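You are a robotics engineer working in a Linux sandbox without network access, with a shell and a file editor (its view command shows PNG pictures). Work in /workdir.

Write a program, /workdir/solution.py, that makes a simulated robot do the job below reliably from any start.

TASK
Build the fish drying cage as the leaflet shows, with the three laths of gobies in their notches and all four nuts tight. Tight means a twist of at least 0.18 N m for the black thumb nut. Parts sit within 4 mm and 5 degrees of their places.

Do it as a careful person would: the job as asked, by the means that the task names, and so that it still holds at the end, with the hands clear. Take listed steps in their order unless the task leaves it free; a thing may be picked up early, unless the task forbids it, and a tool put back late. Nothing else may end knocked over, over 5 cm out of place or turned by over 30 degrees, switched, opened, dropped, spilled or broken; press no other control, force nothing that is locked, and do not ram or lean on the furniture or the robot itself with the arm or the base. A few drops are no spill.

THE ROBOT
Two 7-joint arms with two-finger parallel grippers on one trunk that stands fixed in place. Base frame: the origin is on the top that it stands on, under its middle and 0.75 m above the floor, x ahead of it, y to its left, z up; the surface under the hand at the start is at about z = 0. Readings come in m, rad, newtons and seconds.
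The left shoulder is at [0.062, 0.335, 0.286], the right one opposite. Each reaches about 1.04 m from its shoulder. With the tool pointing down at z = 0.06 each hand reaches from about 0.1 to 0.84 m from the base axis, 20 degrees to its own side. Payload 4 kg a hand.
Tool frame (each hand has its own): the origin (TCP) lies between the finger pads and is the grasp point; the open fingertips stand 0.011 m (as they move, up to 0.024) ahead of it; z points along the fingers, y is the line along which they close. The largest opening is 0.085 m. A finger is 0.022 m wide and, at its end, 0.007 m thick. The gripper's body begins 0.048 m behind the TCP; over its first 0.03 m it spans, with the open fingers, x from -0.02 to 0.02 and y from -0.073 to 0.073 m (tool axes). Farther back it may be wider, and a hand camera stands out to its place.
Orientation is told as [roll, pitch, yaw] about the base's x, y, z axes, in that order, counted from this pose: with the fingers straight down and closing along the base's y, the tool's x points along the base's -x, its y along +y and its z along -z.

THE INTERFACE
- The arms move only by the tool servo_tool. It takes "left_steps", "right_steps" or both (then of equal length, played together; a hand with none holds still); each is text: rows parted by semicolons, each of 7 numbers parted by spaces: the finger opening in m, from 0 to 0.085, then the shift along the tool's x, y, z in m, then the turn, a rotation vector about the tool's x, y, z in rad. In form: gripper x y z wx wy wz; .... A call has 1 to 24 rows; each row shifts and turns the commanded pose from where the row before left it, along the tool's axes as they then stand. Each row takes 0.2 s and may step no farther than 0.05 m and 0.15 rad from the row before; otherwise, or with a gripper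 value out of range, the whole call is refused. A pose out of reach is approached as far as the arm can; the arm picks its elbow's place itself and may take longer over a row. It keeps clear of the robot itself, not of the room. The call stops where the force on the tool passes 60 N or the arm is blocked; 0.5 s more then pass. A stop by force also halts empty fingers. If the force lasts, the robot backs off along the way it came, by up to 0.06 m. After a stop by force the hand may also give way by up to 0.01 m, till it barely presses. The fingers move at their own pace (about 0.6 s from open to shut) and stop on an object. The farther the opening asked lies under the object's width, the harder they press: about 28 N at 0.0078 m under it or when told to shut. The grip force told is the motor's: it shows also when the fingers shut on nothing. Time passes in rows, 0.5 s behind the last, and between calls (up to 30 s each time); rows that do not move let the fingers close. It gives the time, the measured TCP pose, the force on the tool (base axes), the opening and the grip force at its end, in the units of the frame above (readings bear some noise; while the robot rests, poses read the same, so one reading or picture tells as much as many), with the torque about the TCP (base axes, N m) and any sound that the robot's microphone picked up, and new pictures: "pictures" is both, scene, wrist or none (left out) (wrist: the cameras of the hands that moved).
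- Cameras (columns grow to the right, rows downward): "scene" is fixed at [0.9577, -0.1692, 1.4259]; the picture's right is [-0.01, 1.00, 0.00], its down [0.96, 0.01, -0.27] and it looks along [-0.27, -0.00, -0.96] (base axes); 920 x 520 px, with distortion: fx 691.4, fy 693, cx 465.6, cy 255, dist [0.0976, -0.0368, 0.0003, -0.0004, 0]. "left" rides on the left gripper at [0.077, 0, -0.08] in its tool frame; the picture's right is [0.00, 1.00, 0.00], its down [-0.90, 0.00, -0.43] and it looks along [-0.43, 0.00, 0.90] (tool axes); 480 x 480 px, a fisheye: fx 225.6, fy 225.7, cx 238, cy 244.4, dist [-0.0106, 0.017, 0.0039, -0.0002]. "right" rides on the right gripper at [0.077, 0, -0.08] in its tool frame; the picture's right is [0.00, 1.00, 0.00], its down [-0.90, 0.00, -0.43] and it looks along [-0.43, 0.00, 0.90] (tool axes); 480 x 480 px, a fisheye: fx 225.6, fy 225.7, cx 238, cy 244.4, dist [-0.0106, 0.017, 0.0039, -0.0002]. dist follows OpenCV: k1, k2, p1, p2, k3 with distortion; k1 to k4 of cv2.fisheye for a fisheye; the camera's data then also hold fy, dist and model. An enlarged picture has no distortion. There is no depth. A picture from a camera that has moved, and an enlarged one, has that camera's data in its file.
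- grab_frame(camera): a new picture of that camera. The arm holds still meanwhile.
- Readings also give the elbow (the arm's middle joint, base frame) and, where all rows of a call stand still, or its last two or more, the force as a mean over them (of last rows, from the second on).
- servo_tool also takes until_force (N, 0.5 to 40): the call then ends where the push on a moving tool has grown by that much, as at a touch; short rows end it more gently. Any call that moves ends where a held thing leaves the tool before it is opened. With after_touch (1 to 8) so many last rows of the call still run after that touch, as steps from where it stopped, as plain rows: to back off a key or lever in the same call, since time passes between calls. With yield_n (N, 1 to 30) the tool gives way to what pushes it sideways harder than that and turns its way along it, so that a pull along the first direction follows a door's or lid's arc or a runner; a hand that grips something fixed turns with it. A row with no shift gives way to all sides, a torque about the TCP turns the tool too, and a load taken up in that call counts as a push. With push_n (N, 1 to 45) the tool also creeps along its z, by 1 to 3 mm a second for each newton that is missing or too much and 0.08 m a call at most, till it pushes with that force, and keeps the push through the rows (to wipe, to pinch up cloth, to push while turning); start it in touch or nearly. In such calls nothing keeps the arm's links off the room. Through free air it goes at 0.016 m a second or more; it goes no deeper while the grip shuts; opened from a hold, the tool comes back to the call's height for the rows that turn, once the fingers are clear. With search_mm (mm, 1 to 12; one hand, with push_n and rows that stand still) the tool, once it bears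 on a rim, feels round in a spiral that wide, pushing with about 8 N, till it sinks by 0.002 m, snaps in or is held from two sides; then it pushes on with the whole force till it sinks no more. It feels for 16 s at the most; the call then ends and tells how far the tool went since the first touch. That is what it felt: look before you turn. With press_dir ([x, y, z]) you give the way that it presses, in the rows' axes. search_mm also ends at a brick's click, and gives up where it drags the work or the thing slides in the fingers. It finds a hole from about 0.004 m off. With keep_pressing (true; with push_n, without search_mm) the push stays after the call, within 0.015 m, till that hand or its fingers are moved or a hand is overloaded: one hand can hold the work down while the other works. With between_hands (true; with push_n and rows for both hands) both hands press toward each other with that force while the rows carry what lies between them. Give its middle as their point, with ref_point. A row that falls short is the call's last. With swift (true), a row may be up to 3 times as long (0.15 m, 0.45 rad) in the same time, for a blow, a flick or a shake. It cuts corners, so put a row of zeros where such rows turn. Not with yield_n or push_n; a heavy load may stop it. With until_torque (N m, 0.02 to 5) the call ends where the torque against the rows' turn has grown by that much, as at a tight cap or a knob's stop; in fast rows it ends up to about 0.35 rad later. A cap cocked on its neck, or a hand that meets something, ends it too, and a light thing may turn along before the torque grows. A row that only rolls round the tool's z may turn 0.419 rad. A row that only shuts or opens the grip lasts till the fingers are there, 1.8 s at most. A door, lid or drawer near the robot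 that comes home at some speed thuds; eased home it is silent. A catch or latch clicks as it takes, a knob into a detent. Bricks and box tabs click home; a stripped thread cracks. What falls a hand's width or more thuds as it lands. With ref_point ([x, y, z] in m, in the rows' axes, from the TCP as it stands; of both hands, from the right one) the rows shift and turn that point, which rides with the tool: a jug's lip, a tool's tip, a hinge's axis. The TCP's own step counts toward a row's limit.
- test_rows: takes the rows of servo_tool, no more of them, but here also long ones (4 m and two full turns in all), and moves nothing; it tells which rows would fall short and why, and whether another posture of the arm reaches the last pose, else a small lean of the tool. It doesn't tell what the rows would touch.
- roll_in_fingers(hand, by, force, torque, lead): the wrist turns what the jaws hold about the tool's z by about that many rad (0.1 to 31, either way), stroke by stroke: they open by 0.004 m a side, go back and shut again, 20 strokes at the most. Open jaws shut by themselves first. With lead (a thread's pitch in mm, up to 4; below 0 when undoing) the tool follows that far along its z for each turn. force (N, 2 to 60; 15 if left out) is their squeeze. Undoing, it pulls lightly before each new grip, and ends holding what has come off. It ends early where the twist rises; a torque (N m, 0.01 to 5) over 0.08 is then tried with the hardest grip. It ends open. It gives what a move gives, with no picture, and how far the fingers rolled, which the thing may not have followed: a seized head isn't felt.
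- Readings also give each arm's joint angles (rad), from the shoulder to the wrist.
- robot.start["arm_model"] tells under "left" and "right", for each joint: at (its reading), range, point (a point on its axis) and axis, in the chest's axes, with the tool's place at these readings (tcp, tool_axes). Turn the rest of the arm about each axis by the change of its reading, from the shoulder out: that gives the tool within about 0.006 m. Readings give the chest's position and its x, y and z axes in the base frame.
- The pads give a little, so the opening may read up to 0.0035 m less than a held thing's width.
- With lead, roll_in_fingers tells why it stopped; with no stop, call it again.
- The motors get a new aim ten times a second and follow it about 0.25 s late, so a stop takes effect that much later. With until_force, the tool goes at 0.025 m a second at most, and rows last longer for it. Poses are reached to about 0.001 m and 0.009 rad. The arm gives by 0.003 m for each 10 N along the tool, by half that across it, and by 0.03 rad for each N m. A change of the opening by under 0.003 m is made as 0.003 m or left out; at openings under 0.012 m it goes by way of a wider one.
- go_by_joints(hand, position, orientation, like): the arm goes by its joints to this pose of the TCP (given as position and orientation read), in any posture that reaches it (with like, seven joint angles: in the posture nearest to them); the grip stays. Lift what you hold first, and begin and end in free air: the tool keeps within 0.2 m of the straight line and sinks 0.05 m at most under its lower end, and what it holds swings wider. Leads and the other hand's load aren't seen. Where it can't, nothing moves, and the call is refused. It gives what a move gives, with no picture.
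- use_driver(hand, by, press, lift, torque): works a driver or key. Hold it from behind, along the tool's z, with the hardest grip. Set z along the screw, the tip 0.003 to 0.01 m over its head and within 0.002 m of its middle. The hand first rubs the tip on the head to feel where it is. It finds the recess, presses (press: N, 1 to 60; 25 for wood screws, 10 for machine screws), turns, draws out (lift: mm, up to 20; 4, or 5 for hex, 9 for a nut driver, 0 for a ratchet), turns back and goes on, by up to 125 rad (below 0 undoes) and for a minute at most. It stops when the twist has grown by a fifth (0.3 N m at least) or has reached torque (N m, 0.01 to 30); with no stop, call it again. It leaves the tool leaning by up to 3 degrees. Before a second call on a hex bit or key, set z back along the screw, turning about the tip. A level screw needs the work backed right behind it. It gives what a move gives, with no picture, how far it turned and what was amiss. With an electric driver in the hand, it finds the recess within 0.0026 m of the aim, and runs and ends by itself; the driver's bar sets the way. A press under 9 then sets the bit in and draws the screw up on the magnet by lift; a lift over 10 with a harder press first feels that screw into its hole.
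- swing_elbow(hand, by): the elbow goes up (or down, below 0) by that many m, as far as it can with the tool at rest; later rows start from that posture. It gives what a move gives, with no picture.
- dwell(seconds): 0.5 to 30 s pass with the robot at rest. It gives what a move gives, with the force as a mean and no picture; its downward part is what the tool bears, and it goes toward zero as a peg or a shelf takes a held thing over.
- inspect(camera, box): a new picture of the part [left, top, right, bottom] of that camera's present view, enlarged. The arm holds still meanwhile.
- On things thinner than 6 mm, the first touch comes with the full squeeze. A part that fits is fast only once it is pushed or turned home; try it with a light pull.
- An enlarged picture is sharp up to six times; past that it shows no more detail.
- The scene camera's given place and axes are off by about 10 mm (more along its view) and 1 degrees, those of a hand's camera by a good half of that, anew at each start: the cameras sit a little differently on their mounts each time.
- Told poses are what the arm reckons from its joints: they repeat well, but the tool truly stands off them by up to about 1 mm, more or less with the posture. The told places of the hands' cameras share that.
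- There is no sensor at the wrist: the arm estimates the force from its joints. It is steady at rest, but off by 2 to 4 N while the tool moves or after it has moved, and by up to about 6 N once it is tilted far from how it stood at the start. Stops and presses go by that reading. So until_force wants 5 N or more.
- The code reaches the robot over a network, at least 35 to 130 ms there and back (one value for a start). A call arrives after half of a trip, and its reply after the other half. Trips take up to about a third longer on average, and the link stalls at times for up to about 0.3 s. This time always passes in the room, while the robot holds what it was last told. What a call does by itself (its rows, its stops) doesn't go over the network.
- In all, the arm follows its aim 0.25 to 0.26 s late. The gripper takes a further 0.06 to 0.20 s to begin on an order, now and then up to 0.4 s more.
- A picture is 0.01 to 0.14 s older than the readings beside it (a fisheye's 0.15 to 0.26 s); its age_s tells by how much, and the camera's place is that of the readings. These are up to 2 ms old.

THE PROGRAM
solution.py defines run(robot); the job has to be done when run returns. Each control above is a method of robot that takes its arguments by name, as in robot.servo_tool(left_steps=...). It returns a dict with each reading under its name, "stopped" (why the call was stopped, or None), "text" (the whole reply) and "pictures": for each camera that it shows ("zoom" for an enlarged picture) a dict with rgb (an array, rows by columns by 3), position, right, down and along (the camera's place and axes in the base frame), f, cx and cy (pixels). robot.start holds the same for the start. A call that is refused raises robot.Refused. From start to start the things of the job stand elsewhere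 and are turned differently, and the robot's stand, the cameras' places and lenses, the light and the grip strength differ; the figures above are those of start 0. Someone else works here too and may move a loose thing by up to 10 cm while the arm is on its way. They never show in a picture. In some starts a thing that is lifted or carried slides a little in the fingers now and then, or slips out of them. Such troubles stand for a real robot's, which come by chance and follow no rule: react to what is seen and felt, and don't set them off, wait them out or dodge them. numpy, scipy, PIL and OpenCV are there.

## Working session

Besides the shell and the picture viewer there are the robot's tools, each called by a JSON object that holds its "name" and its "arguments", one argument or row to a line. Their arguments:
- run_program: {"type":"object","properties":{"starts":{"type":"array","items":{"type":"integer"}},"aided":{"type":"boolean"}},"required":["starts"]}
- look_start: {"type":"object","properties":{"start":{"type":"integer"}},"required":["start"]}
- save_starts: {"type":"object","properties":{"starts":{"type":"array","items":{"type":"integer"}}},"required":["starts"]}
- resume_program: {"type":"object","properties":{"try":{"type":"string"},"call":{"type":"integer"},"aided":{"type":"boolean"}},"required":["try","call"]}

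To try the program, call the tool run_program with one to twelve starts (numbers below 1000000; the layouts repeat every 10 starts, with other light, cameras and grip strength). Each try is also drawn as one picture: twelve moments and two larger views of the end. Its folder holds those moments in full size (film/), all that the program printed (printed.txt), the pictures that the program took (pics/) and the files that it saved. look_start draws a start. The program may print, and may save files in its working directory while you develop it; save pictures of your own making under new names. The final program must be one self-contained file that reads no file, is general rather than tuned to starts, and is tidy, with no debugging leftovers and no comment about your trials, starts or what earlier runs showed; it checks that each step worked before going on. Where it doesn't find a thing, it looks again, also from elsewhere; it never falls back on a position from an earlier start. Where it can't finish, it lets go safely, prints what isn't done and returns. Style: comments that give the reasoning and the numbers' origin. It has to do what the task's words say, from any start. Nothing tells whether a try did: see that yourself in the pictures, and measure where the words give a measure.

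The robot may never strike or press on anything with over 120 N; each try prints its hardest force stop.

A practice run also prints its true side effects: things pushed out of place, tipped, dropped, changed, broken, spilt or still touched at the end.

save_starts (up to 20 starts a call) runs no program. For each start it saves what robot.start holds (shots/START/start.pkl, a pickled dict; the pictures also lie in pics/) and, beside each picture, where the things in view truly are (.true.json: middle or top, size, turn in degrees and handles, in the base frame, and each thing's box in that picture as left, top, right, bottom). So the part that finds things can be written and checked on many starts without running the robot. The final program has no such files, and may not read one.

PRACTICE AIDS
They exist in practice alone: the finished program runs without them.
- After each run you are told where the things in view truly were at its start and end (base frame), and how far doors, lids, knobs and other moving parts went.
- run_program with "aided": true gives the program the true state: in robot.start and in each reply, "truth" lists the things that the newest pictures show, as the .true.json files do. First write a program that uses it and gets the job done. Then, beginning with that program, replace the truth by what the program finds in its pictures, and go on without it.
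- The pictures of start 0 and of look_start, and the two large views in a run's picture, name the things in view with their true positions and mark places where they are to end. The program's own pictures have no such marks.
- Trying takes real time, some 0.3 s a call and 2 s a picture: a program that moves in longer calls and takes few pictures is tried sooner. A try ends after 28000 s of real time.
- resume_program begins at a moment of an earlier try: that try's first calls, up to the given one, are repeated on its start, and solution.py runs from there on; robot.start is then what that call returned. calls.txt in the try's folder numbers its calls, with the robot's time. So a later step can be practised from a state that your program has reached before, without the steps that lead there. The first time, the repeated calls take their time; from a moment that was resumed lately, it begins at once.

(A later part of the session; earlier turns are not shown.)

```bash
cd /workdir; python dev/mont.py 2>&1 | head -5; sed -n 1,30p dev/mont.py; ls runs/045_start412/pics | grep png | awk -F_ '$1>=560 && $1<=680' | grep -v zoom | tr '\n' ' '; ls runs/045_start412 runs/045_start412/film; grep -n "met something" -B14 -A6 solution.py | sed -n 1,80p
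```

```text
Traceback (most recent call last):
  File "/workdir/dev/mont.py", line 14, in <module>
    mont(sys.argv[4:],sys.argv[1],int(sys.argv[2]),float(sys.argv[3]))
                      ~~~~~~~~^^^
IndexError: list index out of range
import sys
from PIL import Image, ImageDraw
def mont(files,out,cols=3,scale=1.0):
    ims=[Image.open(f).convert("RGB") for f in files]
    ims=[im.resize((int(im.width*scale),int(im.height*scale)),Image.LANCZOS) for im in ims]
    w=max(i.width for i in ims);h=max(i.height for i in ims)
    rows=(len(ims)+cols-1)//cols
    W=Image.new("RGB",(w*cols,h*rows))
    for k,(im,f) in enumerate(zip(ims,files)):
        ImageDraw.Draw(im).text((3,3),f.split("/")[-1],fill=(255,0,0))
        W.paste(im,((k%cols)*w,(k//cols)*h))
    W.save(out)
if __name__=="__main__":
    mont(sys.argv[4:],sys.argv[1],int(sys.argv[2]),float(sys.argv[3]))
564_left.png 568_left.png 571_left.png 575_left.png 579_left.png 583_left.png 589_right.png 593_right.png 598_left.png 602_left.png 606_left.png 611_left.png 616_left.png 622_left.png 631_left.png 634_left.png 637_left.png 640_left.png 643_left.png 648_left.png 651_left.png 654_left.png 657_left.png 660_left.png 665_left.png 668_left.png 671_left.png 674_left.png 677_left.png runs/045_start412:
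calls.txt
film
film.png
pics
printed.txt
solution.py

runs/045_start412/film:
00_0s.png
01_67s.png
02_114s.png
03_161s.png
04_232s.png
05_363s.png
06_509s.png
07_798s.png
08_983s.png
09_1215s.png
10_1687s.png
11_1966s.png
1894-            way = MM * np.round(way) * (np.abs(way) > (within, within, 1.2))
1895-            if np.linalg.norm(way) > 0.02:
1896-                raise Trouble(f"the {hand.name} hand does not get where it is sent")
1897-            if nudge == 3 or not (spin.any() or way.any()):
1898-                return view
1899-            self.rig.move(hand, frame(hand.aim[:3, 3] + way, turn(*spin)[:3, :3] @ hand.aim[:3, :3]), rest=2)
1900-
1901-    def close_on(self, hand, part, grasp, goal):
1902-        """Brings the open fingers round a part, along their own length, and shuts them. Returns what went wrong."""
1903-        rig, opening, before = self.rig, hand.grip, goal @ shift(z=-0.035)
1904-        goal = goal @ shift(z=-4 * MM * grasp.shallow)
1905-        hand.aim = hand.pose  # rows are relative: over a long way, half a degree between the two adds up to several mm
1906-        rig.move(hand, before)
1907-        if rig.move(hand, goal, stride=0.006, rest=2, until_force=10):
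1908:            problem = f"the fingers met something on the way to the {part.kind}"
1909-        elif not still_there([self.align(hand, hand, goal, within=0.7 if grasp.shallow else 1.3)], part, self.bench.bodies()):
1910-            problem = f"the {part.kind} has been moved"
1911-        else:
1912-            if grasp.shallow:  # 4 mm too far, which the arm's give turns into a push of about 7 N
1913-                rig.move(hand, hand.aim @ shift(z=8 * MM), stride=0.002, rest=2)
1914-            if grasp.shut:  # at full speed the fingers would ride up over a shallow bite
--
2130-
2131-    def carry_over(self, hand, pose, height):
2132-        """Brings the part in a hand over a pose, at least this high and clear of the cage."""
2133-        target, safe = hand.load.tool_for(pose), self.bench.clearance(hand.load.part) - pose[2, 3]
2134-        self.rig.travel(hand, hand.within_reach(raised(target, max(height, safe))), target[2, 3] + safe)
2135-
2136-    def take_afresh(self, plan):
2137-        """How a panel has shifted in the fingers can't be seen from edge on. So it is stood across the base's
2138-        tray, which levels it, and the loosened fingers slide down to their first hold."""
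2139-        rig, hand, panel, grasp = self.rig, plan.hand, plan.part, plan.grasp
2140-        aslant = 0.44 * (panel.kind == "long panel")  # that keeps its ends 12 mm from the short panels
2141-        spot = self.bench.base.pose @ frame((0, 0, TRAY[2] * MM), (plan.seat.nominal @ plan.variant @ turn(z=aslant))[:3, :3])
2142-        self.carry_over(hand, spot, 0)
2143-        if rig.move(hand, hand.load.tool_for(raised(spot, 0.035)), stride=0.005, until_force=10):
2144:            raise Trouble(f"the {panel.kind} met something over the tray")
2145-        rig.move(hand, hand.load.tool_for(raised(spot, -0.012)), stride=0.002, until_force=10)
2146-        home, hand.load = hand.load.home, None
2147-        panel.parent, panel.pose = None, spot
2148-        rig.set_grip(hand, 13 * MM)  # any narrower opening is reached by way of a wider one
2149-        rig.move(hand, spot @ grasp.pose, stride=0.005, rest=2)
2150-        rig.set_grip(hand, 0)
2151-        self.take(hand, panel, grasp, doubt=12)
2152-        hand.load.home = home
2153-
2154-    def hover(self, plan, gap):
2155:        """Brings the part this high over its seat. Returns the pictures taken on the way, or None if it met something."""
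2156-        hand, part = plan.hand, plan.part
2157-        # The first look is from high enough to see the seat past the part; the second from just over it.
2158-        self.carry_over(hand, self.seat_pose(plan), plan.seat.entry + 45 * MM)
2159-        views = self.observe(hand, part)
2160-        self.measure_hold(hand, views)
2161-        self.measure_base(views)
--
2176-                self.align(hand, part, shift(x * MM, y * MM, gap) @ self.seat_pose(plan))
2177-                over = hand.aim
2178-                if self.insert(plan):
2179-                    break
2180-                rig.move(hand, over, stride=0.02, rest=2)
2181-            if "panel" in part.kind:
2182-                self.take_afresh(plan)
2183-                views = self.hover(plan, gap)
2184-            elif views:
2185-                if part.kind == "lath":
2186-                    self.level(plan, over)
2187-                views = self.observe(hand, part)
2188-                self.measure_hold(hand, views)
2189-            else:
2190:                raise Trouble(f"the {part.kind} met something on its way down")
2191-        else:
2192-            self.set_down(hand)
2193-            raise Trouble(f"the {part.kind} does not go in")
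2194-        hand.load, seat.plan = None, plan
2195-        part.parent, part.pose = self.bench.base, inverse(self.bench.base.pose) @ self.seat_pose(plan)
2196-        if part.kind == "nut":
```

```bash
cd /workdir; p=runs/045_start412/pics; python dev/mont.py dev/m412.png 5 0.65 $p/598_left.png $p/602_left.png $p/606_left.png $p/611_left.png $p/616_left.png $p/622_left.png $p/631_left.png $p/634_left.png $p/648_left.png $p/668_left.png; sed -n 596,634p runs/045_start412/calls.txt | cut -c1-120
```

```text
596 738.6 s servo_tool
597 738.9 s grab_frame
598 739.0 s inspect
599 756.6 s servo_tool
600 760.5 s servo_tool
601 760.6 s grab_frame
602 760.7 s inspect
603 764.1 s servo_tool
604 764.2 s grab_frame
605 764.2 s inspect
606 767.6 s servo_tool
607 767.7 s grab_frame
608 767.8 s inspect
609 771.2 s servo_tool
610 771.3 s grab_frame
611 771.4 s inspect
612 774.7 s servo_tool
613 774.8 s grab_frame
614 774.9 s inspect
615 793.1 s servo_tool
616 797.7 s servo_tool
617 797.7 s grab_frame
618 797.8 s inspect
619 801.2 s servo_tool
620 801.2 s grab_frame
621 801.3 s inspect
622 804.7 s servo_tool
623 804.8 s grab_frame
624 804.9 s inspect
625 808.2 s servo_tool
626 808.3 s grab_frame
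627 808.4 s inspect
628 811.8 s servo_tool
629 811.8 s grab_frame
630 811.9 s inspect
631 834.8 s servo_tool
632 836.4 s servo_tool
633 836.4 s grab_frame
634 836.5 s inspect
```

View /workdir/dev/m412.png

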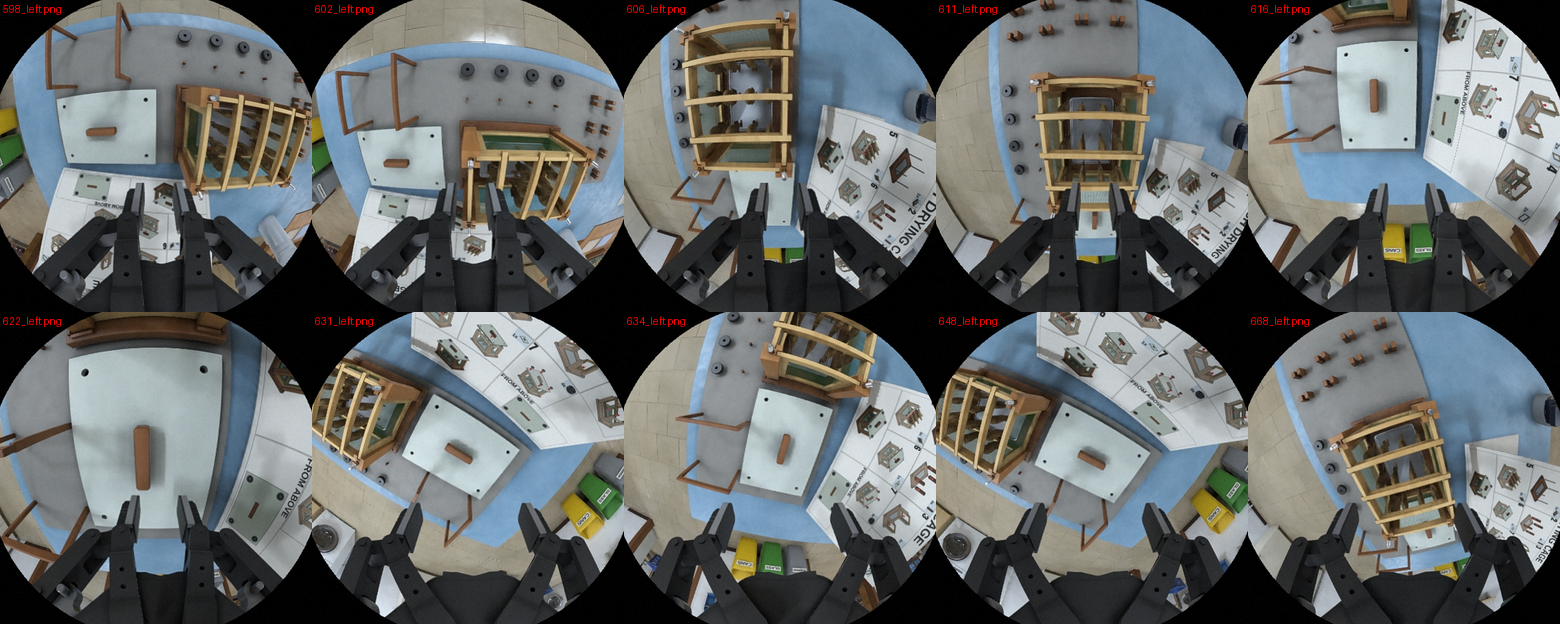

